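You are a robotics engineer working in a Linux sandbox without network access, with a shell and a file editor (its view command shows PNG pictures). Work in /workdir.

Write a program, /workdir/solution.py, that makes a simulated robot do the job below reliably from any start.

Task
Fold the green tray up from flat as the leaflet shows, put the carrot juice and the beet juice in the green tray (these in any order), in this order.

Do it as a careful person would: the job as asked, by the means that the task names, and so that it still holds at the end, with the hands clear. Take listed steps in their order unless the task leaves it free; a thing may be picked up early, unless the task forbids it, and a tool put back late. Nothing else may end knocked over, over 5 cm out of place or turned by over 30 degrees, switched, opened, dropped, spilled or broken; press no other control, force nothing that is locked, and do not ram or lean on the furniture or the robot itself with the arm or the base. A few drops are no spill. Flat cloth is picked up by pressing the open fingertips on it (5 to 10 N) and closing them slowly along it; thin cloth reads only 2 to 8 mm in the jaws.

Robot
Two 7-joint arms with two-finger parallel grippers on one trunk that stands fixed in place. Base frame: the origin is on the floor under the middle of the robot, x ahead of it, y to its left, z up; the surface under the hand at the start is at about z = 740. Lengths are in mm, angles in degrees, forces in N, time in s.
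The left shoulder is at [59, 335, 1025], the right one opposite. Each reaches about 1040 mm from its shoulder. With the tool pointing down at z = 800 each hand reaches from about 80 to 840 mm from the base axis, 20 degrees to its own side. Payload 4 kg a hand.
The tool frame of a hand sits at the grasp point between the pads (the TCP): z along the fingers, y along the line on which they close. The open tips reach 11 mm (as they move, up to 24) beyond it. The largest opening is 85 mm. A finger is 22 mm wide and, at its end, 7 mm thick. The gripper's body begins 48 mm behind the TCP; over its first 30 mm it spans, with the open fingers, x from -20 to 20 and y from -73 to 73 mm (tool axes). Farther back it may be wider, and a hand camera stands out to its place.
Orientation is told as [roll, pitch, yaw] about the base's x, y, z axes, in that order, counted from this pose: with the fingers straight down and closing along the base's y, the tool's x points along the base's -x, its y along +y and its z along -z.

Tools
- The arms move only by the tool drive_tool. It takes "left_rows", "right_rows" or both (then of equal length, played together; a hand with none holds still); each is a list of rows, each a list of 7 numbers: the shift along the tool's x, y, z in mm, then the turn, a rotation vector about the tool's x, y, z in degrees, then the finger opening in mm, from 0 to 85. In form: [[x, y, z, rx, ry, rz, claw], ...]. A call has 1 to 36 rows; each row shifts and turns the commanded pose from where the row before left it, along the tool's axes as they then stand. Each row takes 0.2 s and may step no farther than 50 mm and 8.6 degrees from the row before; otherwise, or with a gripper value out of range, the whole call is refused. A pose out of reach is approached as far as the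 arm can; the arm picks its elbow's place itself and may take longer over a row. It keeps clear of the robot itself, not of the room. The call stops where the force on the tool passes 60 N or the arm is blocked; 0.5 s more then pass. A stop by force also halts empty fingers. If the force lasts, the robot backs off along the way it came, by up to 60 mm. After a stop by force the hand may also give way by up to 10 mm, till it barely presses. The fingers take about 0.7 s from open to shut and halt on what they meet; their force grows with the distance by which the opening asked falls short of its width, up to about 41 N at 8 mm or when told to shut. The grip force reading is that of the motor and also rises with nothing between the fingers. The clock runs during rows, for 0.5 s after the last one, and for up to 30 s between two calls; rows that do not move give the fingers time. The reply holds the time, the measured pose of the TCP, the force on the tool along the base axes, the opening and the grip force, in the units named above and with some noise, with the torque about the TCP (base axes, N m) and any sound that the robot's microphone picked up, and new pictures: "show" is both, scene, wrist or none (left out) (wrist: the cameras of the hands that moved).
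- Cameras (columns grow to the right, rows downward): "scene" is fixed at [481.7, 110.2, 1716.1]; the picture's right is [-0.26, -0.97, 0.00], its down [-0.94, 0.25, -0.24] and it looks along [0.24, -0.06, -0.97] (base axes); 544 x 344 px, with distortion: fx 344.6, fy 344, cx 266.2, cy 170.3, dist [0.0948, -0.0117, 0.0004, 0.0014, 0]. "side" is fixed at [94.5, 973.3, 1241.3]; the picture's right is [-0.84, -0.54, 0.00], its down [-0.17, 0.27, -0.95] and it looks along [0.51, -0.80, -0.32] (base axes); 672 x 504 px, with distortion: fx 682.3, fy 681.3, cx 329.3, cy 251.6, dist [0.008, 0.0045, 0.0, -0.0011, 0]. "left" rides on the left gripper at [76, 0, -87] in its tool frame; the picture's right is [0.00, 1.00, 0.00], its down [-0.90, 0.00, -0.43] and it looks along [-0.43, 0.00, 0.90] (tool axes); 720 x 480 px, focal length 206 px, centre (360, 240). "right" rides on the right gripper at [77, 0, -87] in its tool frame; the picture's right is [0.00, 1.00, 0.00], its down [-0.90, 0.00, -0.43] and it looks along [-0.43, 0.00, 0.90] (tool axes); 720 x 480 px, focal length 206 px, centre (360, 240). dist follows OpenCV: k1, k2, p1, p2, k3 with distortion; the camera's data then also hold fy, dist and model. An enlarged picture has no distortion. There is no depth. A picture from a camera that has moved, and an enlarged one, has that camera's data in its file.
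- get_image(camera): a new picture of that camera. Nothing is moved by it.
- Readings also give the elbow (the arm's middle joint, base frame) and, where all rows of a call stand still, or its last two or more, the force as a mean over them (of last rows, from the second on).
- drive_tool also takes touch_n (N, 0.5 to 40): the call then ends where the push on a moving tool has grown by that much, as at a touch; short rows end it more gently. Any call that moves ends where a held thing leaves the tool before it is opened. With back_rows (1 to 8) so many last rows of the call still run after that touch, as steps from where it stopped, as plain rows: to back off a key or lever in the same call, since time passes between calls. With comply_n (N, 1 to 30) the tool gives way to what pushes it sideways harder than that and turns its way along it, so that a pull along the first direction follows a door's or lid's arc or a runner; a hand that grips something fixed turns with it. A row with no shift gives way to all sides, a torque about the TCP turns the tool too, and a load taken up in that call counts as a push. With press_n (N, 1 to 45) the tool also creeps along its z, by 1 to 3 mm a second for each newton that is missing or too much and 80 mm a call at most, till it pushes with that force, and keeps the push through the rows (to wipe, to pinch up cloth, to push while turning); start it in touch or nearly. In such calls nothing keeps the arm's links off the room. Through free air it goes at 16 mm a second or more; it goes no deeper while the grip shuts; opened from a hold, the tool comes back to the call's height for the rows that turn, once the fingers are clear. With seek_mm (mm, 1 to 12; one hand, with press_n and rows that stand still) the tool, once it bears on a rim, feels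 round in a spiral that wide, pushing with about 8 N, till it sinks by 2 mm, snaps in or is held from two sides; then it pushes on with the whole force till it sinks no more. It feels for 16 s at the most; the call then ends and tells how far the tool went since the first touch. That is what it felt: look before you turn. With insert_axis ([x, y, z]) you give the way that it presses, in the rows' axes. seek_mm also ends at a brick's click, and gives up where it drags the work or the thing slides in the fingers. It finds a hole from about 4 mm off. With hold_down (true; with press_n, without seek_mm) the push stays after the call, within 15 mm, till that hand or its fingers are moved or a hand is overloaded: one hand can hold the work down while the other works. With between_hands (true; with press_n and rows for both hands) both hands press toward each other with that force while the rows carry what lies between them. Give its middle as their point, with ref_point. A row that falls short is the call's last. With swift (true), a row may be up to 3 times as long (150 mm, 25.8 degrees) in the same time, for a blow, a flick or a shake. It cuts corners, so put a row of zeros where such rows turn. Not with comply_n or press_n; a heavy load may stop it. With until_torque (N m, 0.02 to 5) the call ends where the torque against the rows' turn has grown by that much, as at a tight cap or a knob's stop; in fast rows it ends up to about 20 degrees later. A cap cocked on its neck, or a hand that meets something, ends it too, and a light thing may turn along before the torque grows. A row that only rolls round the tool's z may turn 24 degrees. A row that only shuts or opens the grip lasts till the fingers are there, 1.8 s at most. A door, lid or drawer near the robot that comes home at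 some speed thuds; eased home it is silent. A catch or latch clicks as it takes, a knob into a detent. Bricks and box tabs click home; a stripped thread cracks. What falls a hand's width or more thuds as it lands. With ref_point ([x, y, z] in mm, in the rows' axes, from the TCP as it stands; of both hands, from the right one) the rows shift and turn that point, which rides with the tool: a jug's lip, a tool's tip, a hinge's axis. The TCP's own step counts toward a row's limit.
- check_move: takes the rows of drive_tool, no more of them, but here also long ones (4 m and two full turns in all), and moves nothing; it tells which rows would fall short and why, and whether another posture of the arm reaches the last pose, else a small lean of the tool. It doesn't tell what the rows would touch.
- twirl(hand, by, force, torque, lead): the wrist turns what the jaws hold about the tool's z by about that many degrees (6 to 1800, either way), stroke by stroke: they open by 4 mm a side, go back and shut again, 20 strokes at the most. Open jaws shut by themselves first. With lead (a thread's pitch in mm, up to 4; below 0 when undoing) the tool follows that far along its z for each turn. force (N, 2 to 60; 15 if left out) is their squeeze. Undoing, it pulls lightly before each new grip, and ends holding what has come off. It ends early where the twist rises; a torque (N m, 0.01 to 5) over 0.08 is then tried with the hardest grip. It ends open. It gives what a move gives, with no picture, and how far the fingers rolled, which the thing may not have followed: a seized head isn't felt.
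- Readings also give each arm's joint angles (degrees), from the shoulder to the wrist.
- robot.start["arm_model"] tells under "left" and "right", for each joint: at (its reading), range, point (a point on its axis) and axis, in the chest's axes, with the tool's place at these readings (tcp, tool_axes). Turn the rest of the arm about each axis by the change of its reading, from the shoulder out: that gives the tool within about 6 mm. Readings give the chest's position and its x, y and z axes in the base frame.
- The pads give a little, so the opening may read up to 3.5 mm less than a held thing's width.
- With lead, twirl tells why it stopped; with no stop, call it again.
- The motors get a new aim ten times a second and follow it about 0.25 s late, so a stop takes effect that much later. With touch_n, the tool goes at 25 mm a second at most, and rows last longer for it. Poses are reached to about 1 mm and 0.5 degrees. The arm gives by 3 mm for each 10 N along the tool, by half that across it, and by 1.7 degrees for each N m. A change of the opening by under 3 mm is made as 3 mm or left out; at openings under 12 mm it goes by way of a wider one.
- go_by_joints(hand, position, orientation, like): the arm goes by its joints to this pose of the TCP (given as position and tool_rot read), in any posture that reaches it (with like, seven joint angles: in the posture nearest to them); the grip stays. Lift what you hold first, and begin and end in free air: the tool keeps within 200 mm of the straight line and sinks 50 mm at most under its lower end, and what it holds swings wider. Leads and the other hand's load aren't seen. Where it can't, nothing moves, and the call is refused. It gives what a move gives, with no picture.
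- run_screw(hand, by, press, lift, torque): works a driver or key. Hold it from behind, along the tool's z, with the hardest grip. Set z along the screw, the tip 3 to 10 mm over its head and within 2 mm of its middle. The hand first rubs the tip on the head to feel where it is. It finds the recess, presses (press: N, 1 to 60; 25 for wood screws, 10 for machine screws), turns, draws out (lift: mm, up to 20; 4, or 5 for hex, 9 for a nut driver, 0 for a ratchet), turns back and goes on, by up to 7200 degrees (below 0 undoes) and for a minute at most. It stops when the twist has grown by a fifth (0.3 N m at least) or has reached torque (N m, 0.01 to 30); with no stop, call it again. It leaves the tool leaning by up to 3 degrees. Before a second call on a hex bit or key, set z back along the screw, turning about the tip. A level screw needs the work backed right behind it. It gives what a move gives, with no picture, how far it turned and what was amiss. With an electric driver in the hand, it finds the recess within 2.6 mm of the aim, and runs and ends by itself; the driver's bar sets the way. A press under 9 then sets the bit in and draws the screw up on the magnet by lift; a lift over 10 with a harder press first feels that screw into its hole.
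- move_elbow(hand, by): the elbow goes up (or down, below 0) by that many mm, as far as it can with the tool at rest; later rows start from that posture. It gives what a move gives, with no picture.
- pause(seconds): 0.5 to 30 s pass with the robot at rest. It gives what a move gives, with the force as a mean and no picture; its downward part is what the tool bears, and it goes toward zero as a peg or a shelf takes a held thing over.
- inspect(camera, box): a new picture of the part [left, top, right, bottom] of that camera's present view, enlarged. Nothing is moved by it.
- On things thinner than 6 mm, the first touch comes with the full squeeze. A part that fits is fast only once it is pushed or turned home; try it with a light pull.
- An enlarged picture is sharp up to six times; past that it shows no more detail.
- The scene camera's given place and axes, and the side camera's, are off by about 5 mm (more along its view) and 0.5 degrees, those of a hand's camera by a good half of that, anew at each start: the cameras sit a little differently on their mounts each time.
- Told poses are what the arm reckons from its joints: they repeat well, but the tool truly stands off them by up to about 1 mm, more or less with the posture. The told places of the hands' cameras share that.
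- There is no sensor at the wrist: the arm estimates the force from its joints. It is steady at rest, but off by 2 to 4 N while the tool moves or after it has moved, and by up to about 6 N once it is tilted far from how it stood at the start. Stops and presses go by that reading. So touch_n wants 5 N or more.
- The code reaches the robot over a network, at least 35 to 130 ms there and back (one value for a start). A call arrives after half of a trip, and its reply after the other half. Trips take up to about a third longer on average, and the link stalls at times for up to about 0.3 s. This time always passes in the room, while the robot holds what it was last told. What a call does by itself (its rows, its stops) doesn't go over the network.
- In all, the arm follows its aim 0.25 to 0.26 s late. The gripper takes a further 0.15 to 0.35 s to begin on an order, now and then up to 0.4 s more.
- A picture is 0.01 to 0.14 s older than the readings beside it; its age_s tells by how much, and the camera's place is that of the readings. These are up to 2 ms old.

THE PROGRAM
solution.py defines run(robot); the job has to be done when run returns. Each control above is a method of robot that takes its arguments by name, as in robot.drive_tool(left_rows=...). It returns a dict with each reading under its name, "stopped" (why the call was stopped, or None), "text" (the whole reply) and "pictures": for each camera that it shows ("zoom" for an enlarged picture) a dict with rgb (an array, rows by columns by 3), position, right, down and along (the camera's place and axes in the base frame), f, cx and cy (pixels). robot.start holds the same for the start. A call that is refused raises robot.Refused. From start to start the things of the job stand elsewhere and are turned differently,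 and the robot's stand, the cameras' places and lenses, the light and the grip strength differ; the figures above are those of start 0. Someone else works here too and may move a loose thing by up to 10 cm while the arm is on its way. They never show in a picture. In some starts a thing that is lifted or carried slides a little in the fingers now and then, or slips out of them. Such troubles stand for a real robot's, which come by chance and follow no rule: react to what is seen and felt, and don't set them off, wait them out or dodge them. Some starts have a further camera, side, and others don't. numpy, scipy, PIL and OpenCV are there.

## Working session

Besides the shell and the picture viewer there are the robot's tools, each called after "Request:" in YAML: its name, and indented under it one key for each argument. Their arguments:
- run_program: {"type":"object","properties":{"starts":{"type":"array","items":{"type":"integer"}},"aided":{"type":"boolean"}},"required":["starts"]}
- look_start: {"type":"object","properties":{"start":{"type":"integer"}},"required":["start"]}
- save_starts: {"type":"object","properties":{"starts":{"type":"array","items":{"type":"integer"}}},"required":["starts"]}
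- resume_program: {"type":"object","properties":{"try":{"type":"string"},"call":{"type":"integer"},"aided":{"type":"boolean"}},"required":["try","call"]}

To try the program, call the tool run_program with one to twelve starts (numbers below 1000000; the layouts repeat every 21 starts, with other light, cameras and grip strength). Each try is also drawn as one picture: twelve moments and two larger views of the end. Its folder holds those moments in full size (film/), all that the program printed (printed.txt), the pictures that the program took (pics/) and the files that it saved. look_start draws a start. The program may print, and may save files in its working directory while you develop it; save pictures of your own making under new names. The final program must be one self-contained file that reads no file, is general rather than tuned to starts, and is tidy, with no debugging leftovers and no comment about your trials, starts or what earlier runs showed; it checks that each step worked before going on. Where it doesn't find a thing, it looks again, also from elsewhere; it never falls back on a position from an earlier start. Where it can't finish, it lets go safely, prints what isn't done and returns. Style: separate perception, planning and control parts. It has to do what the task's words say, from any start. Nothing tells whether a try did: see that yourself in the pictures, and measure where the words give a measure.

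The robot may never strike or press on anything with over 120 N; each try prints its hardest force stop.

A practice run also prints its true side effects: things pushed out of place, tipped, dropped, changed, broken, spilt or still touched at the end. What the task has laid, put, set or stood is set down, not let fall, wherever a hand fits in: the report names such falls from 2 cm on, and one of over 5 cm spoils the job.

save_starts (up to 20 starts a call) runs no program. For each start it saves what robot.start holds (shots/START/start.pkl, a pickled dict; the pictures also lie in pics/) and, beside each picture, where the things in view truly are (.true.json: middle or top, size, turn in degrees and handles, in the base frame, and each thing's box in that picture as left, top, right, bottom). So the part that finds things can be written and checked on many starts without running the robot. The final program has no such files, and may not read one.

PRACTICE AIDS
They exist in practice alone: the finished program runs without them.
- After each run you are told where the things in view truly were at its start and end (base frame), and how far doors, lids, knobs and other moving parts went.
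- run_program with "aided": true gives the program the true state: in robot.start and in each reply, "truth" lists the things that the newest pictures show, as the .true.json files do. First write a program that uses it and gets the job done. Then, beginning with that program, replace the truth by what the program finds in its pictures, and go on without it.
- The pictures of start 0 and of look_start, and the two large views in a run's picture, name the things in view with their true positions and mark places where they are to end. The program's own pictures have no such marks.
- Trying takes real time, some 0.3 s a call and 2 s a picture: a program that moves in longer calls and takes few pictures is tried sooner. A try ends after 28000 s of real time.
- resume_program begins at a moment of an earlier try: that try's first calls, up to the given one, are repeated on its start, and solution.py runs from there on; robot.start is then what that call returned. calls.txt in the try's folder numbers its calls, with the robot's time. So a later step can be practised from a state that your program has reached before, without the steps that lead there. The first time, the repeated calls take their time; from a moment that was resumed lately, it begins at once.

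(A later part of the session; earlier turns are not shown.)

```bash
cd /workdir; cat src/22_table.py src/23_bottle.py src/24_eyes.py
```

```text
# ======================================================================== perception: the table

class Table:
    """The table's top and what stands on it, from a picture of the scene camera."""

    def __init__(self, view, tray):
        self.level = tray.level
        self.chart = chart = Chart(tray.level, 3.0)
        self.view = view
        card = cv2.dilate(chart.lay(view, tray_silhouette(view, tray)).astype(np.uint8), disc(3))
        seen = chart.lay(view, view.covered, 1.0) == 0
        wood = self.wood_like(seen & (cv2.dilate(card, disc(10)) > card))
        wood = cv2.morphologyEx(wood.astype(np.uint8), cv2.MORPH_OPEN, disc(3))
        _, labels = cv2.connectedComponents(wood | card)
        wood[labels != chart.read(labels, tray.origin)] = 0
        self.edges = self.near_edges(wood)
        far = np.linalg.norm(chart.points - tray.origin, axis=-1) > 260
        self.things = (self.inside(chart.points) > 12) & (wood == 0) & (card == 0) & (seen | far)
        self.leave_out([])

    def wood_like(self, beside):
        """Cells of the colour that prevails beside the tray."""
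        view = self.view
        warmth, tint, red = (cv2.GaussianBlur(self.chart.lay(view, image), (0, 0), 1.0) for image in
                             (view.red - view.blue, view.red + view.blue - 2 * view.green, view.logs[..., 0]))
        usual = np.percentile(warmth[beside], 60)
        slack = np.where(red > np.log(245), 0.22, 0.075)        # overexposed wood looks paler
        return (warmth > usual - slack) & (warmth < usual + 0.25) & (np.abs(tint - np.median(tint[beside])) < 0.12)

    def near_edges(self, wood):
        """Outward normal and offset of the two edges that meet in the corner nearest the robot."""
        points = self.chart.points[wood > cv2.erode(wood, disc(1))]

        def edge(direction):
            offsets = points @ heading(direction)
            bins = np.arange(offsets.max() - 150, offsets.max() + 1, 1.5)
            support = (np.abs(offsets - bins[:, None]) < 3).sum(1) - 0.5 * (offsets > bins[:, None] + 6).sum(1)
            return support.max(), heading(direction), bins[support.argmax()]

        front = max(np.arange(150, 240, 1.0), key=lambda a: edge(a)[0] + edge(a - 90)[0])
        return [edge(front)[1:], edge(front - 90)[1:]]

    def leave_out(self, bottles):
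        """Works out the distance to the things without these bottles, which are tracked by themselves."""
        mask = np.zeros(self.view.shape, np.uint8)
        for bottle in bottles:
            part, drawing = draw_bottle(self.view, bottle)
            mask[part] |= drawing
        self.things &= cv2.dilate(self.chart.lay(self.view, mask > 0), disc(5)) == 0
        things = cv2.morphologyEx(self.things.astype(np.uint8), cv2.MORPH_OPEN, disc(2))
        outside, inside = (cv2.distanceTransform(m, cv2.DIST_L2, 5) for m in (1 - things, things))
        self.distances = (outside - inside) * self.chart.cell

    def inside(self, points):
        """How far points lie within the table's near edges."""
        return np.minimum(*[offset - points @ normal for normal, offset in self.edges])

    def distance(self, points):
        """Distance to the things, taken to be 80 mm high at their rims and to rise steeply to 280 mm."""
        aside, height = self.chart.read(self.distances, points), points[..., 2] - self.level
        return np.maximum(np.maximum(aside, height - 280), (height - 80 + 2 * aside) / np.sqrt(5))

# ======================================================================== perception: the bottles

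def ramp(values, start, end):
    return np.clip((values - start) / (end - start), 0, 1)


def draw_bottle(view, bottle):
    """The part of a picture round a bottle, and in it the bottle's parts numbered from 1."""
    parts = [(label, *view.project(points)) for label, points in enumerate(bottle.surfaces().values(), 1)]
    size = np.array(view.shape[::-1])
    pixels = np.vstack([pixels for _, pixels, _ in parts])
    low = np.clip(pixels.min(0) - 8, 0, size - 1).astype(int)
    high = np.clip(pixels.max(0) + 8, low + 1, size).astype(int)
    drawing = np.zeros((high - low)[::-1], np.uint8)
    seen_from_foot = (view.position - bottle.middle) @ bottle.axis < 0
    for label, pixels, depth in parts[::-1] if seen_from_foot else parts:
        if depth.min() > 20:
            cv2.fillConvexPoly(drawing, cv2.convexHull(fixed_point(pixels - low)), label, shift=SUBPIXEL)
    return np.s_[low[1]:high[1], low[0]:high[0]], drawing


class BottleView:
    """How well each pixel of a view suits the parts of one juice bottle."""

    def __init__(self, view, juice):
        self.view = view
        redness, yellowness = view.red - view.green, view.green - view.blue
        hue = ramp(yellowness, 0.45, 0.65) if juice == "carrot" else ramp(yellowness, 0.2, 0.0)
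        self.juice = self.shoulder = ramp(redness, 0.3, 0.48) * hue
        if juice == "beet":         # seen at a slant, the dark shoulder mirrors the table and looks dull
            dull = ramp(redness, 0.1, 0.2) * ramp(redness - yellowness, -0.1, 0.04) * ramp(redness, 0.7, 0.5)
            self.shoulder = np.maximum(self.juice, 0.7 * dull)
        self.white = ramp(view.red - view.blue, 0.34, 0.22) * ramp(abs(redness), 0.2, 0.1) * ramp(view.green, 4.3, 4.7)
        self.known = ~view.covered | view.woody | (self.juice > 0.5)
        # The body carries a label and mirrors the table, so only juice counts there.
        self.suits = [self.known * suit for suit in
                      (self.juice, 2 * self.shoulder - 1, 1.2 * self.white - 0.7 - 1.3 * self.juice)]

    def overlap(self, bottle):
        part, drawing = draw_bottle(self.view, bottle)
        return sum(suit[part][drawing == label].sum() for label, suit in enumerate(self.suits, 1))

    def likeness(self, bottle):
        """Up to 1: juice in the shoulder, a white cap and neither round them; None if out of sight."""
        part, drawing = draw_bottle(self.view, bottle)
        shoulder, cap = ((drawing == label) & self.known[part] for label in (2, 3))
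        around = (cv2.dilate(drawing, disc(6)) > 0) & (cv2.dilate(drawing, disc(2)) == 0)
        if min(shoulder.sum(), cap.sum()) < 25 or (shoulder | cap).sum() < 0.6 * (drawing >= 2).sum():
            return None
        inside = min(1.3 * self.shoulder[part][shoulder].mean(), 0.7 + self.suits[2][part][cap].mean(), 1)
        return inside - 2.5 * self.shoulder[part][around].mean() - 0.5 * self.white[part][around].mean()


def likeness(sights, bottle):
    values = [value for value in (sight.likeness(bottle) for sight in sights) if value is not None]
    return sum(values) / (len(values) + 0.2)


def fit_bottle(sights, bottle, step=6.0):
    """Moves a standing or lying bottle till it fits the pictures best."""
    x, y, z = bottle.middle
    if bottle.upright:
        build, start = partial(Bottle.standing, bottle.foot[2]), (x, y)
    else:
        build, start = partial(Bottle.lying, z - BOTTLE_RADIUS), (x, y, azimuth(bottle.axis))
    best, _ = pattern_search(lambda v: sum(s.overlap(build(*v)) for s in sights), start, [step] * len(start), 4)
    return build(*best)


def juice_patches(sights, table, heights):
    """Middles of the patches of the juice's colour, taken to be at these heights over the table."""
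    middles = []
    for height, sight in product(heights, sights):
        chart = Chart(table.level + height, 4.0)
        near = (table.inside(chart.points) > -20) & (np.linalg.norm(chart.points[..., :2], axis=-1) < 1080)
        patches = cv2.dilate(((chart.lay(sight.view, sight.shoulder) > 0.5) & near).astype(np.uint8), disc(2))
        _, _, sizes, centres = cv2.connectedComponentsWithStats(patches)
        for size, (column, row) in zip(sizes[1:, cv2.CC_STAT_AREA] * chart.cell ** 2, centres[1:]):
            middle = chart.points[int(row), int(column), :2]
            if 700 < size < 16000 and all(np.linalg.norm(middle - other) > 20 for other in middles):
                middles.append(middle)
    return middles


def search_bottle(sights, table, upright):
    """The likeliest standing or lying bottle on the table, or None."""
    found = []
    for middle in juice_patches(sights, table, (92, 60) if upright else (35,)):
        if upright:
            guesses = [Bottle.standing(table.level, *(middle + shift)) for shift in grid([-14, 0, 14], [-14, 0, 14])]
        else:
            guesses = [Bottle.lying(table.level, *(middle + shift * heading(direction)[:2]), direction)
                       for direction, shift in grid(np.arange(0, 360, 20), [-25, 5, 45])]
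        guess = max(guesses, key=lambda bottle: sum(sight.overlap(bottle) for sight in sights))
        if likeness(sights, guess) > -0.1:
            found.append(fit_bottle(sights, guess))
    best = max(found, key=partial(likeness, sights), default=None)
    return best if best and likeness(sights, best) > 0.35 else None

# ======================================================================== perception: keeping track

STATED_LEVEL = 740.0        # the table's rough height; it is felt for before the work begins


class Eyes:
    """Takes the pictures and keeps what is known of table, tray and bottles."""

    def __init__(self, robot, arms):
        self.robot, self.arms = robot, arms
        self.cameras = {name: Camera(name) for name in ("scene", *HANDS)}
        self.tray = Tray(STATED_LEVEL, {"x": 0.0, "y": 0.0, "yaw": -90.0})
        self.table = None
        self.bottles = {}
        self.scene = None

    def obstacles(self, but=None):
        return [self.table] + [bottle for juice, bottle in self.bottles.items() if juice != but]

    def view(self, name):
        view = View(self.cameras[name], self.robot.get_image(camera=name)["pictures"][name], self.arms.reading)
        if name == "scene":
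            self.scene = view
        return view

    def close_up(self):
        """The scene camera's picture, enlarged round the tray and the bottles."""
        blank = Tray(self.tray.level, dict(zip(PLACE, self.tray.place)))
        points = blank.outlines() + [points for b in self.bottles.values() for points in b.surfaces().values()]
        pixels, size = self.scene.pixels(np.vstack(points)), np.array(self.scene.shape[::-1])
        extent = size * min(((np.ptp(pixels, axis=0) + 30) / size).max(), 1)
        low = np.clip((pixels.min(0) + pixels.max(0) - extent) / 2, 0, size - extent)
        reply = self.robot.inspect(camera="scene", box=[int(value) for value in (*low, *(low + extent))])
        return View(self.cameras["scene"], reply["pictures"]["zoom"], self.arms.reading)

    def find_blank(self, views):
        tray = search_tray(views, self.tray.changed({"yaw": -90.0}))
        for view in views:
            balance_colours(view, tray)
        tray = fit_edges(views, tray, dict.fromkeys(PLACE, 10.0))
        found = agreement(views, tray) > 0.6
        if found:
            self.tray = tray
        return found

    def calibrate(self, views):
        """Learns the cameras' mounting errors from views of the blank; False if they disagree."""
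        hand_views = [view for view in views if view.camera.name in HANDS]
        tray = fit_silhouette(hand_views, self.tray, dict.fromkeys(PLACE, 4.0))
        tray = fit_edges(hand_views, tray, dict.fromkeys(PLACE, 20.0), [self.cameras[hand] for hand in HANDS])
        for view in views:
            if view not in hand_views:
                apparent = fit_silhouette([view], tray, dict.fromkeys(PLACE, 4.0))
                view.camera.mount[:3] += view.told_axes.T @ (tray.origin - apparent.origin)
            balance_colours(view, tray)
        tray = fit_edges(views, tray, dict.fromkeys(PLACE, 20.0), list(self.cameras.values()))
        if min(agreement([view], tray) for view in views) < 0.8:
            for camera in self.cameras.values():
                camera.mount = np.zeros(6)
            return False
        self.tray = tray
        return True

    def map_table(self):
        self.table = Table(self.view("scene"), self.tray)
        self.track_bottles([self.scene])

    def track_bottles(self, views, but=None):
        """Refits each bottle, searching where it is not as it was; returns those that were seen."""
        seen = []
        for juice in (juice for juice in JUICES if juice != but):
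            sights, known = [BottleView(view, juice) for view in views], self.bottles.get(juice)
            if known and all(sight.likeness(known) is None for sight in sights):
                continue
            found = [fit_bottle(sights, known, 3.0)] if known else []
            if not found or likeness(sights, found[0]) < 0.5:
                found += [search_bottle(sights, self.table, upright) for upright in (True, False)]
            best = max(filter(None, found), key=lambda b: likeness(sights, b) + 0.15 * b.upright, default=None)
            if best and likeness(sights, best) > 0.3:
                if not known:
                    self.table.leave_out([best])
                self.bottles[juice] = best
                seen.append(juice)
        return seen

    def track_tray(self, views, outcomes=()):
        """Refits the tray, searching if it is not where it was; False if it was not recognised."""
        for view in views:
            for bottle in self.bottles.values():
                part, drawing = draw_bottle(view, bottle)
                view.hidden[part] |= cv2.dilate(drawing, disc(4)) > 0
            view.classify()
        tray = refit_tray(views, self.tray, outcomes)
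        if agreement(views, tray) < 0.8:
            tray = max(tray, refit_tray(views, search_tray(views, self.tray), outcomes), key=partial(agreement, views))
        found = agreement(views, tray) > 0.5
        if found:
            self.tray = tray
        return found
```

```bash
cd /workdir; cat src/30_steps.py src/31_room.py src/32_bottles.py
```

```text
# ======================================================================== planning: the folding steps
# All poses here are in the tray's frame; side +1 is its right end or its far wall.

# pace: mm a row; limit: the upward force that ends the step; until: the opening for which it is repeated
Stroke = namedtuple("Stroke", "poses pace limit until", defaults=[np.inf, np.inf])
Grip = namedtuple("Grip", "hand pose depth")        # a hand that presses the floor down
Stance = namedtuple("Stance", "hand axes holder")


def hand_at(side):
    return HANDS[side > 0]


def end_holder(side):
    """The other hand presses the floor with parted fingers, leaning away from the end at this side."""
    return Grip(hand_at(-side), tips_at(-35 * side * U, tool_axes(side * U, -side * U, 25), 30), 7)


class Flap:
    """Poses of the fingers that push a flap which is hinged on the floor."""

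    def __init__(self, crease, outward, length, axes):
        self.crease, self.outward, self.length, self.axes = crease, outward, length, axes

    def at(self, out, height):
        """The pads' leading edge this far outside the crease and this high."""
        return tips_at(self.crease + (out + PAD_HALF_WIDTH) * self.outward + height * Z, self.axes, 20)

    def arc(self, width, height, angles):
        return [self.at(width * cos(a), height * sin(a)) for a in angles]

    def prise(self, push, attempt):
        """Presses against the flap's edge and lifts it by friction, twice, to get under it."""
        outside = self.length + 6 + 1.5 * min(attempt, 2)
        strokes = [Stroke([self.at(outside, 70), self.at(outside, 8)], 30, 15)]
        for depth in (push - 1, push):
            strokes += [Stroke([self.at(outside, 6)] + [self.at(outside, -1.5)] * 2
                               + [self.at(self.length - depth, -1.5)], 3),
                        Stroke([self.at(self.length - depth, 4.5)], 2)]
        return strokes


def choices(key, *angles):
    return [{key: angle} for angle in range(*angles)]


class Step:
    """A fold: the shape that it should leave (result), others that it may leave (outcomes), and its strokes."""

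    needs = ()          # steps that have to hold good whenever this one is tried
    tries = 6
    essential = True


class RaiseWall(Step):
    """Folds a long wall well past upright, so that it springs back to upright."""

    def __init__(self, side):
        self.side, self.key = side, ("wall", side)
        self.name = f"raise the {'far' if side > 0 else 'near'} wall"
        ears = [("ear", end, side) for end in (-1, 1)]      # pressing the wall flat bends them outwards
        self.result = {self.key: 87.0} | dict.fromkeys(ears, -37.0)
        self.outcomes = [choices(self.key, 0, 130, 6)] + [choices(ear, -60, 1, 10) for ear in ears]

    def done(self, tray):
        return tray[self.key] > 81

    def stances(self):
        for end in (1, -1):
            hold = tips_at(np.array([-28 * end, -24 * self.side, 0]), tool_axes(-V, -end * U, 35), 0)
            for camera in (-V, V):
                yield Stance(hand_at(end), tool_axes(camera), Grip(hand_at(-end), hold, 10))

    def strokes(self, stance, tray, attempt):
        along = 24 * U if stance.hand == "right" else -24 * U
        flap, push = Flap(along + self.side * HALF_WIDTH * V, self.side * V, WALL, stance.axes), 4 + min(attempt, 2)
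        upright = [flap.at((WALL - push) * cos(a), 51 * sin(a) - (a - 35) / 4) for a in range(35, 91, 5)]
        over = [flap.at(41 * cos(a), 41 * sin(a) + 1 - cos(a)) for a in range(100, 171, 10)]
        return flap.prise(push, attempt) + [
            Stroke(flap.arc(WALL - push, 51, np.arange(8, 30, 3.3)), 3.2),
            Stroke(upright + over, 8),
            Stroke([flap.at(-42, -2)], 4),
            Stroke(over[:2:-1], 12),
            Stroke(over[2::-1] + [flap.at(8, 40)], 3),
            Stroke([flap.at(20, 45), flap.at(25, 90)], 15)]


class TurnEar(Step):
    """Sweeps an ear inwards, well past square, with the shut fingers."""

    def __init__(self, end, side):
        self.end, self.side, self.key = end, side, ("ear", end, side)
        self.name = f"turn in the {'far' if side > 0 else 'near'} {hand_at(end)} ear"
        self.result = {self.key: 86.0}
        self.outcomes = [choices(self.key, -70, 91, 8), choices(("wall", side), 60, 95, 4)]

    def done(self, tray):
        return tray[self.key] > 60

    def stances(self):
        for camera in (-V, V):
            yield Stance(hand_at(self.end), tool_axes(camera), end_holder(self.end))

    def strokes(self, stance, tray, attempt):
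        hinge = np.array([self.end * EAR_CREASE, self.side * (HALF_WIDTH + 1), 0])

        def behind(angle, height=12.0, gap=1.0):
            ear, face = (self.end * cos(a) * U - self.side * sin(a) * V for a in (angle, angle + 90))
            pad = np.abs(face @ stance.axes[:, :2]) @ [PAD_HALF_WIDTH, PAD_THICKNESS]
            return tips_at(hinge + 33 * ear - (pad + gap) * face + height * Z, stance.axes, 0)

        start = -55 - 8 * min(attempt, 2)
        flat = [behind(150 + 5 * i, 12 + 2.5 * i) for i in range(5)]    # higher up, the wall can give way
        return [Stroke([behind(start, 80, 9), behind(start, gap=9)], 20, 12),
                Stroke([behind(a) for a in np.linspace(start, 138, 17)] + flat + flat[-1:], 10),
                Stroke(flat[::-2] + [behind(a) for a in np.linspace(138, 60, 8)] + [behind(55, 90)], 15)]


class SquareWall(Step):
    """Pushes a wall back upright; turning the ears drags it outwards, which lifts their tops."""

    tries, essential = 2, False

    def __init__(self, end, side):
        self.end, self.side, self.key = end, side, ("wall", side)
        self.name = f"square the {'far' if side > 0 else 'near'} wall"
        self.result = {self.key: 87.0}
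        self.outcomes = [choices(self.key, 60, 95, 4)]

    def done(self, tray):
        return tray[self.key] > 85

    def stances(self):
        for camera in (-V, V):
            yield Stance(hand_at(self.end), tool_axes(camera), end_holder(self.end))

    def strokes(self, stance, tray, attempt):
        flap = Flap(self.end * 55 * U + self.side * HALF_WIDTH * V, self.side * V, WALL, stance.axes)
        return [Stroke([flap.at(26, 90), flap.at(26, 40)], 25, 12),
                Stroke([flap.at(-3 - min(attempt, 2), 40)] * 2, 4),
                Stroke([flap.at(8, 40)], 2),
                Stroke([flap.at(20, 90)], 25)]


class EndStep(Step):
    """What the two steps at an end have in common."""

    def __init__(self, end, verb, shape):
        self.end = end
        self.name = f"{verb} the {hand_at(end)} end"
        self.result = end_shape(end, *shape)
        bends = ((0, 0), (10, 10), (28, 2), (50, 5), (35, 40), (35, 70), (80, 10), (83, 96))
        self.outcomes = [[end_shape(end, outer, *bend) for outer in range(0, 91, 10) for bend in bends]]

    def angles(self, tray):
        return np.array([tray[kind, self.end] for kind in END_PANELS])

    def edge(self, tray):
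        """How far out from its crease and how high the flap's free edge stands."""
        slopes, lengths = np.cumsum(self.angles(tray)), list(END_PANELS.values())
        return cos(slopes) @ lengths, sin(slopes) @ lengths

    def curled(self, tray):
        return self.angles(tray).sum() > 115


class RaiseEnd(EndStep):
    """Bends an end flap up, so that it stays raised."""

    def __init__(self, end):
        super().__init__(end, "raise", (32.0, 20.0, 3.0))

    def done(self, tray):
        return self.edge(tray)[1] > 56 or self.curled(tray)

    def stances(self):
        for camera in (-U, U):
            yield Stance(hand_at(self.end), tool_axes(self.end * camera), end_holder(self.end))

    def strokes(self, stance, tray, attempt):
        flap, push = Flap(self.end * HALF_LENGTH * U, self.end * U, END_FLAP, stance.axes), 3.3 + min(attempt, 2)
        out, height = self.edge(tray)
        if height < 20:
            strokes = flap.prise(push, attempt) + [
                Stroke(flap.arc(END_FLAP - push, 106, np.arange(3.8, 20.1, 1.6)), 3.2),
                Stroke(flap.arc(END_FLAP - push, 104, range(22, 51, 2)), 4)]
        else:
            chord, slope = np.hypot(out, height), np.degrees(np.arctan2(height, out))
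            strokes = [Stroke([flap.at(out + 10, 100), flap.at(out + 10, height - 12)], 30, 15),
                       Stroke([flap.at(chord * cos(a) - push, chord * sin(a) - 10)
                               for a in np.linspace(slope, 56, 12)], 4)]
        return strokes + [Stroke([flap.at(50, 86), flap.at(30, 86), flap.at(10, 82), flap.at(-3, 82)], 7),
                          Stroke([flap.at(50, 60), flap.at(95, 55), flap.at(100, 120)], 20)]


class RollEnd(EndStep):
    """One finger rolls the raised flap over the ears; both then pinch it till its tabs catch."""

    def __init__(self, end):
        super().__init__(end, "lock", (89.5, 84.0, 95.5))
        self.needs = [SquareWall(end, -1), SquareWall(end, 1), RaiseEnd(end)]

    def done(self, tray):
        return tray.locked(self.end)

    def stances(self):
        for camera in (-V, V):
            yield Stance(hand_at(self.end), tool_axes(camera), end_holder(self.end))

    def strokes(self, stance, tray, attempt):
        def at(inner, height, opening=36):
            """The inner finger's pad this far from the tray's middle."""
            return tips_at(self.end * (inner + opening / 2) * U + height * Z, stance.axes, opening)

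        if self.curled(tray):       # push the outer wall up and drag over its top
            upright = [at(100 + 52 * cos(a), 52 * sin(a) - 9) for a in range(30, 91, 10)]
            strokes = [Stroke([at(162, 120), at(162, 17)], 30, 12), Stroke(upright, 6),
                       Stroke([at(99, 50), at(95, 53), at(90, 53.5), at(80, 52), at(70, 50, 44)], 3, 22)]
        else:                       # push the whole flap upright, then bend it over
            upright = [at(180, 48), at(170, 60), at(158, 71), at(130, 80), at(97, 84, 50)]
            strokes = [Stroke([at(196, 120), at(196, 42)], 30, 12), Stroke(upright, 17),
                       Stroke([at(95 - 34 * sin(a), 55 + 34 * cos(a), 50) for a in range(15, 91, 15)], 10, 15)]
        down = [(60, 45, 48), (57, 38, 38), (57, 32, 36), (63, 25, 30), (69, 19, 24)]
        pinch = [at(75, 11, 18)] * 3 + [at(87, height, 0) for height in (11, 11, 12, 13, 14, 15, 16, 16, 16, 14)]
        return strokes + [*[Stroke([at(*place)] * 2, 5, 18) for place in down],
                          Stroke(pinch, 6, until=10),
                          Stroke([at(77, 15, 21)] * 4 + [at(77, 90, 21)], 25)]


def folding_steps():
    """The leaflet's order: long walls, ears, then the ends."""
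    steps = [RaiseWall(side) for side in (-1, 1)] + [TurnEar(end, side) for end in (1, -1) for side in (-1, 1)]
    for roll in (RollEnd(-1), RollEnd(1)):
        steps += [*roll.needs, roll]
    return steps

# ======================================================================== planning: reach and room
# A margin is the least of the mm of reach, degrees of joint travel and mm of room to spare.

AMPLE, ENOUGH = 14.0, 4.0
SWIVELS = (25.0, 12.0, 38.0)


def stacked(poses):
    return Pose(np.array([p.point for p in poses]), np.array([p.axes for p in poses]), max(p.opening for p in poses))


def placed(route, origins, axes):
    """A stacked route in the tray's frame as it lies in the base frame for each of many places."""
    return Pose(origins[:, None] + route.point @ axes.swapaxes(1, 2), axes[:, None] @ route.axes, route.opening)


def arm_margins(hand, route):
    """For each swivel of the elbow, the arm's margin along a stacked route."""
    margins = []
    for rank, swivel in enumerate(SWIVELS):
        joints, reach = arm_posture(hand, route, swivel)
        travel = (JOINT_LIMITS - np.abs(joints)).min(-1) - 6 - 2 * rank
        wraps = np.ptp(joints[..., 6], axis=-1) > 200
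        margins.append(np.minimum(np.minimum(travel, reach).min(-1) - 100 * wraps, 2 * AMPLE - rank))
    return np.array(margins)


def margin(hand, route, obstacles):
    centres, radii = hand_spheres(route)
    distances = [obstacle.distance(centres) for obstacle in obstacles] + [distance_to_parked(other_hand(hand), centres)]
    return np.minimum(arm_margins(hand, route).max(0), (np.min(distances, 0) - radii).min((-1, -2)))


def within_reach(hand, pose):
    """The pose, drawn level towards the shoulder if it lies too far out."""
    inwards = unit((SHOULDER * MIRROR[hand] - pose.point) * [1, 1, 0])
    for _ in range(40):
        if arm_posture(hand, pose, SWIVELS[0])[1] > AMPLE:
            break
        pose = pose._replace(point=pose.point + 5 * inwards)
    return pose


def outermost(poses):
    """Those poses of a route that lie farthest out, low and high, in eight directions."""
    points = np.array([pose.point for pose in poses])
    directions = [heading(a) + rise * Z for a, rise in grid(np.arange(0, 360, 45), [-0.3, 0.3])]
    chosen = []
    for index in sorted({int((points @ direction).argmax()) for direction in directions}):
        if all(np.linalg.norm(points[index] - points[other]) > 12 for other in chosen):
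            chosen.append(index)
    return [poses[index] for index in chosen]


def work_poses(step, stance):
    """The poses of a step's first go."""
    return [pose for stroke in step.strokes(stance, Tray(0.0, {}), 0) for pose in stroke.poses]


def slide_grips():
    """Open fingers that press on the floor's middle."""
    return [Grip(hand, tips_at(np.zeros(3), tool_axes(camera), 85), 4) for camera in (-V, V) for hand in HANDS]


class Sites:
    """Many places for the tray at once, rated for the work that is to be done there."""

    def __init__(self, places, table, obstacles):
        self.places, self.table, self.obstacles = places, table, obstacles
        self.origins = np.column_stack([places[:, :2], np.full(len(places), table.level)])
        self.axes = turn(Z, places[:, 2])

    def only(self, keep):
        return Sites(self.places[keep], self.table, self.obstacles)

    def points(self, points):
        return self.origins[:, None] + np.asarray(points) @ self.axes.swapaxes(1, 2)

    def hand_margin(self, hand, poses):
        return margin(hand, placed(stacked(poses), self.origins, self.axes), self.obstacles)

    def card_room(self, tray):
        rim = self.points(tray.rim(20.0))
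        return np.min([obstacle.distance(rim).min(-1) for obstacle in self.obstacles], 0)

    def footing(self):
        return self.table.inside(self.points(PANELS["floor"].outline)).min(-1)

    def stance_margin(self, step, stance):
        poses = work_poses(step, stance)
        margins = [self.hand_margin(stance.hand, outermost(poses)),
                   self.hand_margin(stance.holder.hand, [stance.holder.pose])]
        scraping = [p.point for p in poses if p.point[2] < finger_reach(p.opening) and np.hypot(*p.point[:2]) > 90]
        if scraping:        # the fingers must not catch on the table's edge
            inside = self.table.inside(self.points(scraping))
            margins.append(np.maximum(inside.min(-1) + 8, -inside.max(-1) - PAD_HALF_WIDTH - 2))
        return np.min(margins, 0)

    def stance_margins(self, step):
        """One row for each of the step's stances; earlier ones are slightly preferred."""
        return np.array([np.minimum(self.stance_margin(step, stance), AMPLE) - 0.3 * rank
                         for rank, stance in enumerate(step.stances())])


def site_of(tray, table, obstacles):
    return Sites(tray.place[None], table, obstacles)


def choose_stance(step, site):
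    margins = site.stance_margins(step)[:, 0]
    return list(step.stances())[margins.argmax()], margins.max()


def choose_slide(steps, tray, table, obstacles):
    """Where to slide the tray for the next steps and with which grip; None to leave it.

    A place is rated by the margin of the next step; what later steps lack there, which would
    call for a further slide, and the length of the slide count against it.
    """
    here = site_of(tray, table, obstacles)
    shifts = grid(np.arange(-180, 181, 12), np.arange(-180, 181, 12), np.arange(-30, 31, 5))
    shifts = shifts[np.abs(shifts[:, 2]) <= np.hypot(*shifts[:, :2].T) / 5]    # it turns only while it slides
    sites = Sites(tray.place + shifts, table, obstacles)
    sites = sites.only((np.abs(sites.places[:, 2] + 90) < 65) & (np.hypot(*shifts[:, :2].T) < 190)
                       & (np.abs(sites.places[:, 1]) < 220) & (np.abs(sites.places[:, 0] - 540) < 150)
                       & (sites.footing() > ENOUGH) | ~shifts.any(1))
    room = min(here.card_room(tray)[0] - 2, 10)
    for share in (1, 0.75, 0.5, 0.25, 0.1):
        way = Sites(tray.place + share * (sites.places - tray.place), table, obstacles)
        sites = sites.only(way.card_room(tray) > room)
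    grips = slide_grips()
    slides = np.array([np.minimum(here.hand_margin(grip.hand, [grip.pose]), sites.hand_margin(grip.hand, [grip.pose]))
                       for grip in grips]).clip(None, AMPLE)
    moves = (sites.places - tray.place) * [1, 1, 2]
    moved = moves.any(1)
    rating = np.where(moved, np.minimum(slides.max(0), ENOUGH) - ENOUGH - 2 - np.linalg.norm(moves, axis=1) / 60, 0)
    rating += np.minimum(sites.footing(), AMPLE) / 4
    alive = np.ones(len(rating), bool)
    for order, step in enumerate(steps):
        margins = sites.only(alive).stance_margins(step).max(0)
        lack = AMPLE - margins + 2 * np.maximum(ENOUGH - margins, 0)
        rating[alive] -= lack if order == 0 else np.minimum(lack, 20) * 0.6 * 0.9 ** order
        alive &= rating > rating[alive].max() - 40
    best = np.flatnonzero(alive)[rating[alive].argmax()]
    return (sites.places[best], grips[slides[:, best].argmax()]) if moved[best] else None

# ======================================================================== planning: the bottles

GRIP_HEIGHT = 90.0          # above the bottle's foot, just under its shoulder
APPROACH = 110.0            # the hand comes in along its fingers from this far back
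GRIP_OPENING, RELEASE_OPENING = 2 * BOTTLE_RADIUS - 9, 72.0
HOPELESS = -30.0            # a grasp or a spot that is rated lower is not tried

Grasp = namedtuple("Grasp", "hand angle lean camera")   # the wrist leans from the bottle's axis towards a side


def grasp_pose(grasp, bottle, opening=85.0):
    side = bottle.sides(grasp.angle)
    fingers = -cos(grasp.lean) * bottle.axis - sin(grasp.lean) * side
    camera = grasp.camera * (sin(grasp.lean) * bottle.axis - cos(grasp.lean) * side)
    axes = np.column_stack([camera, np.cross(fingers, camera), fingers])
    return Pose(bottle.foot + GRIP_HEIGHT * bottle.axis, axes, opening)


def route_margin(hand, poses, obstacles, level):
    route = stacked(poses)
    centres, radii = hand_spheres(route)
    return min(margin(hand, route, obstacles), (centres[..., 2] - radii).min() - level + 5, AMPLE)


def choose_set_down(grasp, held, tray, obstacles):
    """The spot in the tray and the grasp's angle there, with their rating."""
    choices = []
    for u, v in grid([-47, 47], [-14, 0, 14]):
        spot = Bottle(tray.origin + tray.axes @ [u, v, CARD], Z)
        room = min(b.distance(spot.middle) - BOTTLE_RADIUS if isinstance(b, Bottle) else AMPLE for b in obstacles)
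        for angle in np.arange(0, 360, 20) if room > 3 else ():
            turned = grasp._replace(angle=angle)
            pose = grasp_pose(turned, spot, RELEASE_OPENING)
            route = [pose, pose.shifted(80 * Z), pose.drawn_back(60), pose.drawn_back(APPROACH)]
            spare = min(route_margin(grasp.hand, route, obstacles + [tray], tray.level), room)
            distance, swing = held.gap(pose)
            choices.append((spare - swing / 30 - distance / 200 - abs(v) / 14, turned, spot))
    return max(choices, key=lambda choice: choice[0], default=(-np.inf, None, None))


def choose_grasp(bottle, tray, obstacles):
    """The best grasp of a bottle from which it can also be stood in the tray, with its rating."""
    if bottle.upright:
        ways = [(angle, lean, 1) for angle, lean in grid(np.arange(0, 360, 15), [15, 30, 45, 58, 70])]
    else:
        ways = grid([-25, 0, 25], [45, 60, 75, 90], [1, -1])
    rated = []
    for grasp in (Grasp(hand, *way) for hand in HANDS for way in ways):
        pose = grasp_pose(grasp, bottle)
        route = [pose, pose.shifted(80 * Z), pose.drawn_back(APPROACH / 2), pose.drawn_back(APPROACH)]
        comfort = arm_margins(grasp.hand, stacked(route)).max() / 10 - abs(grasp.lean - 42) / 10
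        rated.append((route_margin(grasp.hand, route, obstacles + [tray], tray.level) + comfort, grasp))
    rated.sort(key=lambda pair: -pair[0])
    return max(((rating + choose_set_down(grasp, grasp_pose(grasp, bottle), tray, obstacles)[0] - AMPLE, grasp)
                for rating, grasp in rated[:12]), key=lambda pair: pair[0])


def carry_route(hand, start, end, level, obstacles):
    """The lowest level way from start to end that takes the hand and its bottle clear of things."""
    for height in (78, 115, 160):
        ends = [within_reach(hand, pose.at_least(level + GRIP_HEIGHT + height)) for pose in (start, end)]
        way = stacked([ends[0].towards(ends[1], share) for share in np.linspace(0, 1, 12)])
        load = way.point[:, None] - np.outer([GRIP_HEIGHT - BOTTLE_RADIUS, 0], Z)
        room = min(obstacle.distance(load).min() for obstacle in obstacles) - BOTTLE_RADIUS
        if min(room, margin(hand, way, obstacles)) > ENOUGH:
            break
    return ends
```

```bash
cd /workdir; cat src/40_arms.py src/50_job.py
```

```text
# ======================================================================== control: the arms

MOST_ROWS = 36
CROSSING = 210.0            # height over the table at which the hands travel


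def in_steps(start, poses, pace, swing):
    """The way through the poses, cut into steps no longer than pace and swing."""
    steps = []
    for pose in poses:
        distance, angle = start.gap(pose)
        count = max(int(np.ceil(max(distance / pace, angle / swing) - 1e-6)), 1)
        steps += [start.towards(pose, (i + 1) / count) for i in range(count)]
        start = pose
    return steps


def row_between(a, b):
    turned = Rotation.from_matrix(a.axes.T @ b.axes).as_rotvec(degrees=True)
    return [float(value) for value in (*a.axes.T @ (b.point - a.point), *turned, b.opening)]


class Arms:
    """Moves the hands through poses given in the base frame."""

    def __init__(self, robot):
        self.robot, self.reading = robot, robot.start
        self.aim = {hand: self.pose(hand) for hand in HANDS}
        self.level = STATED_LEVEL
        self.pressing = {}          # the pose that keeps a hand pressing on the tray's floor

    def pose(self, hand):
        return measured_pose(self.reading, hand)

    def upward_force(self, hand):
        return self.reading[hand + "_force"][2]

    def aim_where_it_is(self, hand):
        self.aim[hand] = self.pose(hand).opened(self.aim[hand].opening)

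    def drive(self, hand, steps, **options):
        """One call; returns why it was stopped, if it was."""
        rows = [row_between(a, b) for a, b in zip([self.aim[hand]] + steps, steps)]
        self.reading = self.robot.drive_tool(**{hand + "_rows": rows}, **options)
        self.aim[hand] = steps[-1]
        stopped = self.reading["stopped"]
        if "out of reach" in self.reading["text"]:
            self.aim_where_it_is(hand)
        if stopped:                 # a stop relaxes both hands
            for either in HANDS:
                self.aim_where_it_is(either)
            for holder, pose in self.pressing.items():
                if holder != hand:
                    self.drive(holder, in_steps(self.aim[holder], [pose], 5, 3)[:MOST_ROWS])
        return stopped

    def follow(self, hand, poses, pace=45.0, swing=8.0, laden=False, **options):
        """Drives through the poses; card that springs away from an unladen hand is no reason to stop."""
        for _ in range(12):
            steps = in_steps(self.aim[hand], poses, pace, swing)
            stopped, done = self.drive(hand, steps[:MOST_ROWS], **options), MOST_ROWS
            if stopped and (laden or "left the tool" not in stopped):
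                raise Setback(stopped)
            if stopped:
                row = re.search(r"row (\d+)", stopped)
                done = min(int(row[1]) if row else MOST_ROWS, len(steps) - 1)
            poses = steps[done:]
            if not poses:
                return
        raise Setback("the hand does not get on")

    def perform(self, hand, stroke):
        for _ in range(4):
            self.follow(hand, stroke.poses, stroke.pace)
            if self.pose(hand).opening <= stroke.until:
                break
        if self.upward_force(hand) > stroke.limit:
            raise Setback("the fingers bear on something")

    def feel(self, hand, pose, force):
        """Moves slowly towards a pose; True if the hand touched something on the way."""
        stopped = self.drive(hand, in_steps(self.aim[hand], [pose], 10, 3)[:MOST_ROWS], touch_n=force)
        return bool(stopped) and "left the tool" not in stopped

    def set_opening(self, hand, opening):
        self.follow(hand, [self.aim[hand].opened(opening)] * 2)

    def rise(self, hand):
        self.pressing.pop(hand, None)
        if self.aim[hand].point[2] < self.level + CROSSING - 15:
            way = [self.aim[hand].at_least(self.level + height) for height in (110, 160, CROSSING)]
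            self.follow(hand, way[:1] + [within_reach(hand, pose) for pose in way[1:]], 35)

    def travel(self, hand, pose, route=()):
        """Goes high over the table to above a pose, in a posture that suits the route from there on."""
        self.rise(hand)
        pose = within_reach(hand, pose.at_least(self.level + CROSSING))
        swivel = SWIVELS[arm_margins(hand, stacked([pose, *route])).argmax()]
        posture = arm_posture(hand, pose, swivel)[0]
        free = self.aim[hand].point[2] > self.level + CROSSING - 20      # a change of posture swings the hand about
        if free and np.abs(posture - self.reading[hand + "_joint angles"])[[2, 4, 6]].max() > 35:
            self.change_posture(hand, pose, posture)
        self.follow(hand, [pose] * 2)
        self.aim_where_it_is(hand)
        distance, angle = self.aim[hand].gap(pose)
        if distance > 20 or angle > 5:
            raise Setback("the hand fell short of its pose")

    def change_posture(self, hand, pose, posture):
        try:
            self.reading = self.robot.go_by_joints(hand=hand, position=pose.point.tolist(), like=posture.tolist(),
                                                   orientation=reading_from_axes(pose.axes).tolist())
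        except self.robot.Refused:
            return
        self.aim_where_it_is(hand)

    def park(self, hand):
        spot = parking_pose(hand, self.aim[hand].opening)
        if np.linalg.norm(self.aim[hand].point - spot.point) > 30:
            self.travel(hand, spot)

    def press(self, hand, pose, depth):
        """Comes down on the tray's floor and keeps pressing on it."""
        self.follow(hand, [pose.shifted(75 * Z)])
        if self.feel(hand, pose.shifted(10 * Z), 9):
            raise Setback("something is in the way of the floor")
        self.follow(hand, [pose.shifted(-depth * Z)] * 2, 4)
        self.pressing[hand] = self.aim[hand]
        if self.upward_force(hand) < 3:
            raise Setback("the floor was not felt")

# ======================================================================== the job

def watch_pose(hand, axes, opening):
    """In the tray's frame: from here a hand's camera sees its own half of the tray."""
    camera, side = axes[:, 0], 1 if hand == "right" else -1
    return Pose(side * (70 + 50 * abs(camera[0])) * U - 55 * camera + CROSSING * Z, axes, opening)


class Job:
    def __init__(self, robot):
        self.arms = Arms(robot)
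        self.eyes = Eyes(robot, self.arms)
        self.steps = folding_steps()
        self.holder = None
        self.settled = False        # whether the tray has been given a place to be folded at

    # ------------------------------------------------------------ looking

    def clear_hands(self):
        for hand in sorted(HANDS, key=lambda hand: hand in self.arms.pressing):
            self.arms.park(hand)
        self.holder = None

    def watch(self, hand, axes, opening=20):
        self.arms.travel(hand, self.eyes.tray.to_base(watch_pose(hand, axes, opening)))

    def look(self, hands, outcomes=()):
        """Updates tray and bottles from the scene camera and the cameras of these hands."""
        heights = {hand: camera_point(self.arms.pose(hand))[2] - self.arms.level for hand in hands}
        views = [self.eyes.close_up()] + [self.eyes.view(hand) for hand in hands if heights[hand] > 115]
        self.eyes.track_bottles(views)
        if not self.eyes.track_tray(views, outcomes):
            self.look_afresh(outcomes)
            raise Setback("the tray was not where it had been")

    def look_afresh(self, outcomes=()):
        """Looks at the whole table with the hands out of the way, and if need be with their cameras."""
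        self.clear_hands()
        views = [self.eyes.view("scene")]
        for hand in (None, *HANDS):
            if hand:
                self.watch(hand, tool_axes(-V))
                views.append(self.eyes.view(hand))
                self.arms.park(hand)
            seen = self.eyes.track_bottles(views)
            if self.eyes.track_tray(views, outcomes) and len(seen) == len(JUICES):
                return
        if not self.eyes.track_tray(views, outcomes):
            raise GiveUp("the tray cannot be made out any more")

    def survey(self):
        """Finds the blank, feels for the table, calibrates the cameras on the blank and maps the table."""
        eyes = self.eyes
        for attempt in range(6):
            try:
                self.clear_hands()
                views = [eyes.view(name) for name in (("scene", *HANDS) if attempt % 2 else ("scene",))]
                if eyes.find_blank(views) and eyes.calibrate(self.views_of_blank()):
                    eyes.map_table()
                    return
            except Setback as setback:
                print(f"Could not survey the table yet: {setback}.")
        raise GiveUp("the green blank was not found")

    def views_of_blank(self):
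        """Two views from each hand, the nearer of which also feels for the table, and one from above."""
        eyes, views = self.eyes, []
        farther, nearer = sorted(HANDS, key=lambda hand: eyes.tray["y"] * MIRROR[hand][1])
        for hand in (farther, nearer):
            for camera in (U * MIRROR[hand][1], -V):
                self.watch(hand, tool_axes(camera), 0)
                views.append(eyes.view(hand))
            if hand == nearer:
                if not eyes.find_blank(views[-1:]):
                    raise Setback("the blank is not where it was")
                self.feel_level(hand)
            self.arms.park(hand)
        return views + [eyes.close_up()]

    def feel_level(self, hand):
        arms, eyes = self.arms, self.eyes
        floor = eyes.tray.to_base(tips_at(np.zeros(3), tool_axes(-V), 0))
        arms.follow(hand, [within_reach(hand, floor.shifted(height * Z)) for height in (150, 70)])
        if not arms.feel(hand, arms.aim[hand].shifted(-150 * Z), 8):
            raise Setback("the table was not felt")
        arms.level = arms.pose(hand).point[2] - finger_reach(0) - CARD
        eyes.tray = Tray(arms.level, eyes.tray.values)

    # ------------------------------------------------------------ folding

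    def site(self):
        return site_of(self.eyes.tray, self.eyes.table, self.eyes.obstacles())

    def take_hold(self, grip):
        """Presses the floor down, after a last look from just above it."""
        arms, eyes = self.arms, self.eyes
        arms.park(other_hand(grip.hand))
        self.holder = None
        pose = eyes.tray.to_base(grip.pose)
        arms.travel(grip.hand, pose, [pose])
        arms.follow(grip.hand, [within_reach(grip.hand, pose.shifted(130 * Z))])
        self.look([grip.hand])
        if pose.gap(eyes.tray.to_base(grip.pose))[0] > 12:
            raise Setback("the tray has been moved")
        arms.press(grip.hand, eyes.tray.to_base(grip.pose), grip.depth)
        self.holder = grip

    def holds(self, grip):
        if self.holder is None or self.holder.hand != grip.hand or max(self.holder.pose.gap(grip.pose)) > 1:
            return False
        miss = self.arms.pose(grip.hand).point - self.eyes.tray.to_base(grip.pose).point
        return np.hypot(*miss[:2]) < 9 and self.arms.upward_force(grip.hand) > 8

    def slide(self, place, grip):
        self.take_hold(grip)
        tray = self.eyes.tray
        move = (place - tray.place) * [1.17, 1.17, 1.7]     # the fingers slip on the card
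        aim = tray.changed(dict(zip(PLACE, tray.place + np.clip(move, [-250, -250, -36], [250, 250, 36]))))
        self.arms.follow(grip.hand, [aim.to_base(grip.pose).shifted(-grip.depth * Z)] * 2, 8, 3)
        self.holder = None
        self.eyes.tray = tray.changed(dict(zip(PLACE, place)))
        self.watch(grip.hand, grip.pose.axes, grip.pose.opening)
        self.look([grip.hand])

    def make_room(self, step):
        """Slides the tray till the step has the reach and room that it needs; the first slide looks far ahead."""
        steps = [step] + [later for later in self.steps if later is not step]
        for _ in range(4):
            stance, spare = choose_stance(step, self.site())
            if spare > ENOUGH and self.settled:
                return stance
            slide = choose_slide(steps, self.eyes.tray, self.eyes.table, self.eyes.obstacles())
            if slide:
                self.slide(*slide)
            self.settled = True
            if not slide:
                break
        stance, spare = choose_stance(step, self.site())
        if spare < -12:
            raise GiveUp(f"there is no room to {step.name}")
        return stance

    def work(self, step, stance, attempt):
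        """One go at a step, with a look before and after it."""
        arms, eyes, hand = self.arms, self.eyes, stance.hand
        strokes = step.strokes(stance, eyes.tray, attempt)
        opening = strokes[0].poses[0].opening
        fresh = not self.holds(stance.holder)
        if fresh:
            self.take_hold(stance.holder)
        arms.travel(hand, eyes.tray.to_base(watch_pose(hand, stance.axes, opening)),
                    [eyes.tray.to_base(pose) for pose in outermost(work_poses(step, stance))])
        if fresh:
            self.look(HANDS)
            if not self.holds(stance.holder):
                raise Setback("the floor is not held as it should be")
        tray = eyes.tray
        try:
            arms.follow(hand, [within_reach(hand, tray.to_base(strokes[0].poses[0]).at_least(tray.level + 170))])
            for stroke in strokes:
                arms.perform(hand, stroke._replace(poses=[tray.to_base(pose) for pose in stroke.poses]))
            eyes.tray = tray.changed(step.result)
        finally:
            self.watch(hand, stance.axes, arms.aim[hand].opening)
            self.look(HANDS, step.outcomes)

    def achieve(self, step):
        for attempt in range(step.tries):
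            if step.done(self.eyes.tray):
                return
            try:
                for needed in step.needs:
                    self.make_room(step)
                    self.achieve(needed)
                self.work(step, self.make_room(step), attempt)
            except Setback as setback:
                print(f"Could not {step.name} yet: {setback}.")
        if step.essential and not step.done(self.eyes.tray):
            raise GiveUp(f"it was not possible to {step.name}")

    def fold(self):
        while self.steps:
            self.achieve(self.steps[0])
            self.steps.pop(0)

    # ------------------------------------------------------------ filling

    def loose_juices(self):
        eyes = self.eyes
        return [juice for juice in JUICES if juice not in eyes.bottles or not eyes.tray.holds(eyes.bottles[juice])]

    def holding_bottle(self, hand):
        return GRIP_OPENING + 2.5 < self.arms.pose(hand).opening < 2 * BOTTLE_RADIUS + 6

    def pick_up(self, juice, grasp):
        """Closes in on a bottle, looking at it twice on the way, and grips it."""
        arms, eyes, hand = self.arms, self.eyes, grasp.hand
        pose = grasp_pose(grasp, eyes.bottles[juice])
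        arms.travel(hand, pose.drawn_back(APPROACH), [pose])
        try:
            for back, tolerance in ((APPROACH, 20), (45, 10)):
                arms.follow(hand, [pose.drawn_back(back)] * 2, 25)
                seen = eyes.track_bottles([eyes.close_up(), eyes.view(hand)])
                pose, before = grasp_pose(grasp, eyes.bottles[juice]), pose
                if juice not in seen or max(pose.gap(before)) > tolerance:
                    raise Setback("it is not where it was")
            arms.follow(hand, [pose.drawn_back(45), pose], 12)
            arms.set_opening(hand, GRIP_OPENING)
            if not self.holding_bottle(hand):
                raise Setback("the fingers did not shut on its body")
        except Setback:
            arms.set_opening(hand, 85)
            arms.follow(hand, [arms.aim[hand].drawn_back(60)], 20)
            raise

    def bring_over_tray(self, juice, grasp):
        """Carries the bottle to above a free spot, following the tray if that is moved; returns the pose for the spot."""
        arms, eyes, hand = self.arms, self.eyes, grasp.hand
        for _ in range(3):
            tray, obstacles = eyes.tray, eyes.obstacles(but=juice)
            rating, turned, spot = choose_set_down(grasp, arms.aim[hand], tray, obstacles)
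            if rating < HOPELESS:
                break
            goal = grasp_pose(turned, spot, GRIP_OPENING)
            lifted, over = carry_route(hand, arms.aim[hand], goal, arms.level, obstacles)
            arms.follow(hand, [arms.aim[hand].at_least(arms.level + GRIP_HEIGHT + 20), lifted], 15, laden=True)
            arms.follow(hand, [over], 25, 6, laden=True)
            eyes.bottles[juice] = Bottle(over.point - GRIP_HEIGHT * Z, Z)
            views = [eyes.close_up(), eyes.view(other_hand(hand))]
            eyes.track_bottles(views, but=juice)
            eyes.track_tray(views)
            if np.abs(eyes.tray.place - tray.place).max() < 12:
                return goal._replace(point=eyes.tray.origin + eyes.tray.axes @ tray.local(goal.point))
        raise Setback("there is no good spot for it")

    def set_down(self, hand, pose):
        """Lowers the bottle till it bears on something, and lets go if that is at the right height."""
        arms = self.arms
        arms.follow(hand, [pose.at_least(arms.aim[hand].point[2])], 25, 6, laden=True)
        height = np.inf
        for force in (6, 8, 10):    # a touch high up counts only if it is felt there again
            touched = arms.feel(hand, pose.shifted(-8 * Z), force)
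            height, before = arms.pose(hand).point[2] - pose.point[2], height
            if not touched or height < 5 or before - height < 3:
                break
        if not self.holding_bottle(hand):
            raise Setback("it slipped out of the fingers")
        if height > 35:
            raise Setback("something is in the way under it")
        arms.set_opening(hand, RELEASE_OPENING)
        arms.follow(hand, [arms.aim[hand].drawn_back(APPROACH)], 20)

    def move_bottle(self, juice, grasp):
        """Stands a bottle in the tray, or else puts it back where it was."""
        arms, hand = self.arms, grasp.hand
        self.pick_up(juice, grasp)
        start, bottle = arms.aim[hand], self.eyes.bottles[juice]
        try:
            goal = self.bring_over_tray(juice, grasp)
            self.set_down(hand, goal)
            bottle = Bottle(goal.point - GRIP_HEIGHT * Z, Z)
        except Setback:
            if self.holding_bottle(hand):
                self.put_back(juice, hand, start)
            else:
                arms.set_opening(hand, RELEASE_OPENING)
            raise
        finally:
            self.eyes.bottles[juice] = bottle

    def put_back(self, juice, hand, pose):
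        arms = self.arms
        try:
            way = carry_route(hand, arms.aim[hand], pose, arms.level, self.eyes.obstacles(but=juice))
            arms.follow(hand, way, 25, 6, laden=True)
            self.set_down(hand, pose)
        except Setback as setback:
            if self.holding_bottle(hand):
                raise GiveUp(f"the {juice} juice cannot be set down") from setback

    def fill(self):
        eyes = self.eyes
        for _ in range(10):
            try:
                self.look_afresh()
                choices = [(*choose_grasp(eyes.bottles[juice], eyes.tray, eyes.obstacles(but=juice)), juice)
                           for juice in self.loose_juices() if juice in eyes.bottles]
                if not choices:
                    return
                rating, grasp, juice = max(choices, key=lambda choice: choice[0])
                if rating < HOPELESS:
                    raise GiveUp(f"the {juice} juice cannot be reached")
                self.move_bottle(juice, grasp)
            except Setback as setback:
                print(f"Could not put the juice in the tray yet: {setback}.")

    def unfinished(self):
        return [step.name for step in self.steps] + [f"put the {juice} juice in the tray"
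                                                     for juice in self.loose_juices()]


def run(robot):
    job = Job(robot)
    try:
        job.survey()
        job.fold()
        job.fill()
    except (GiveUp, robot.Refused) as trouble:
        print(f"Stopped: {trouble}.")
    try:
        job.clear_hands()
    except (Setback, robot.Refused) as trouble:
        print(f"The hands are not clear: {trouble}.")
    unfinished = job.unfinished()
    print("Not done: " + "; ".join(unfinished) + "." if unfinished else "The tray is folded and holds both juices.")
```

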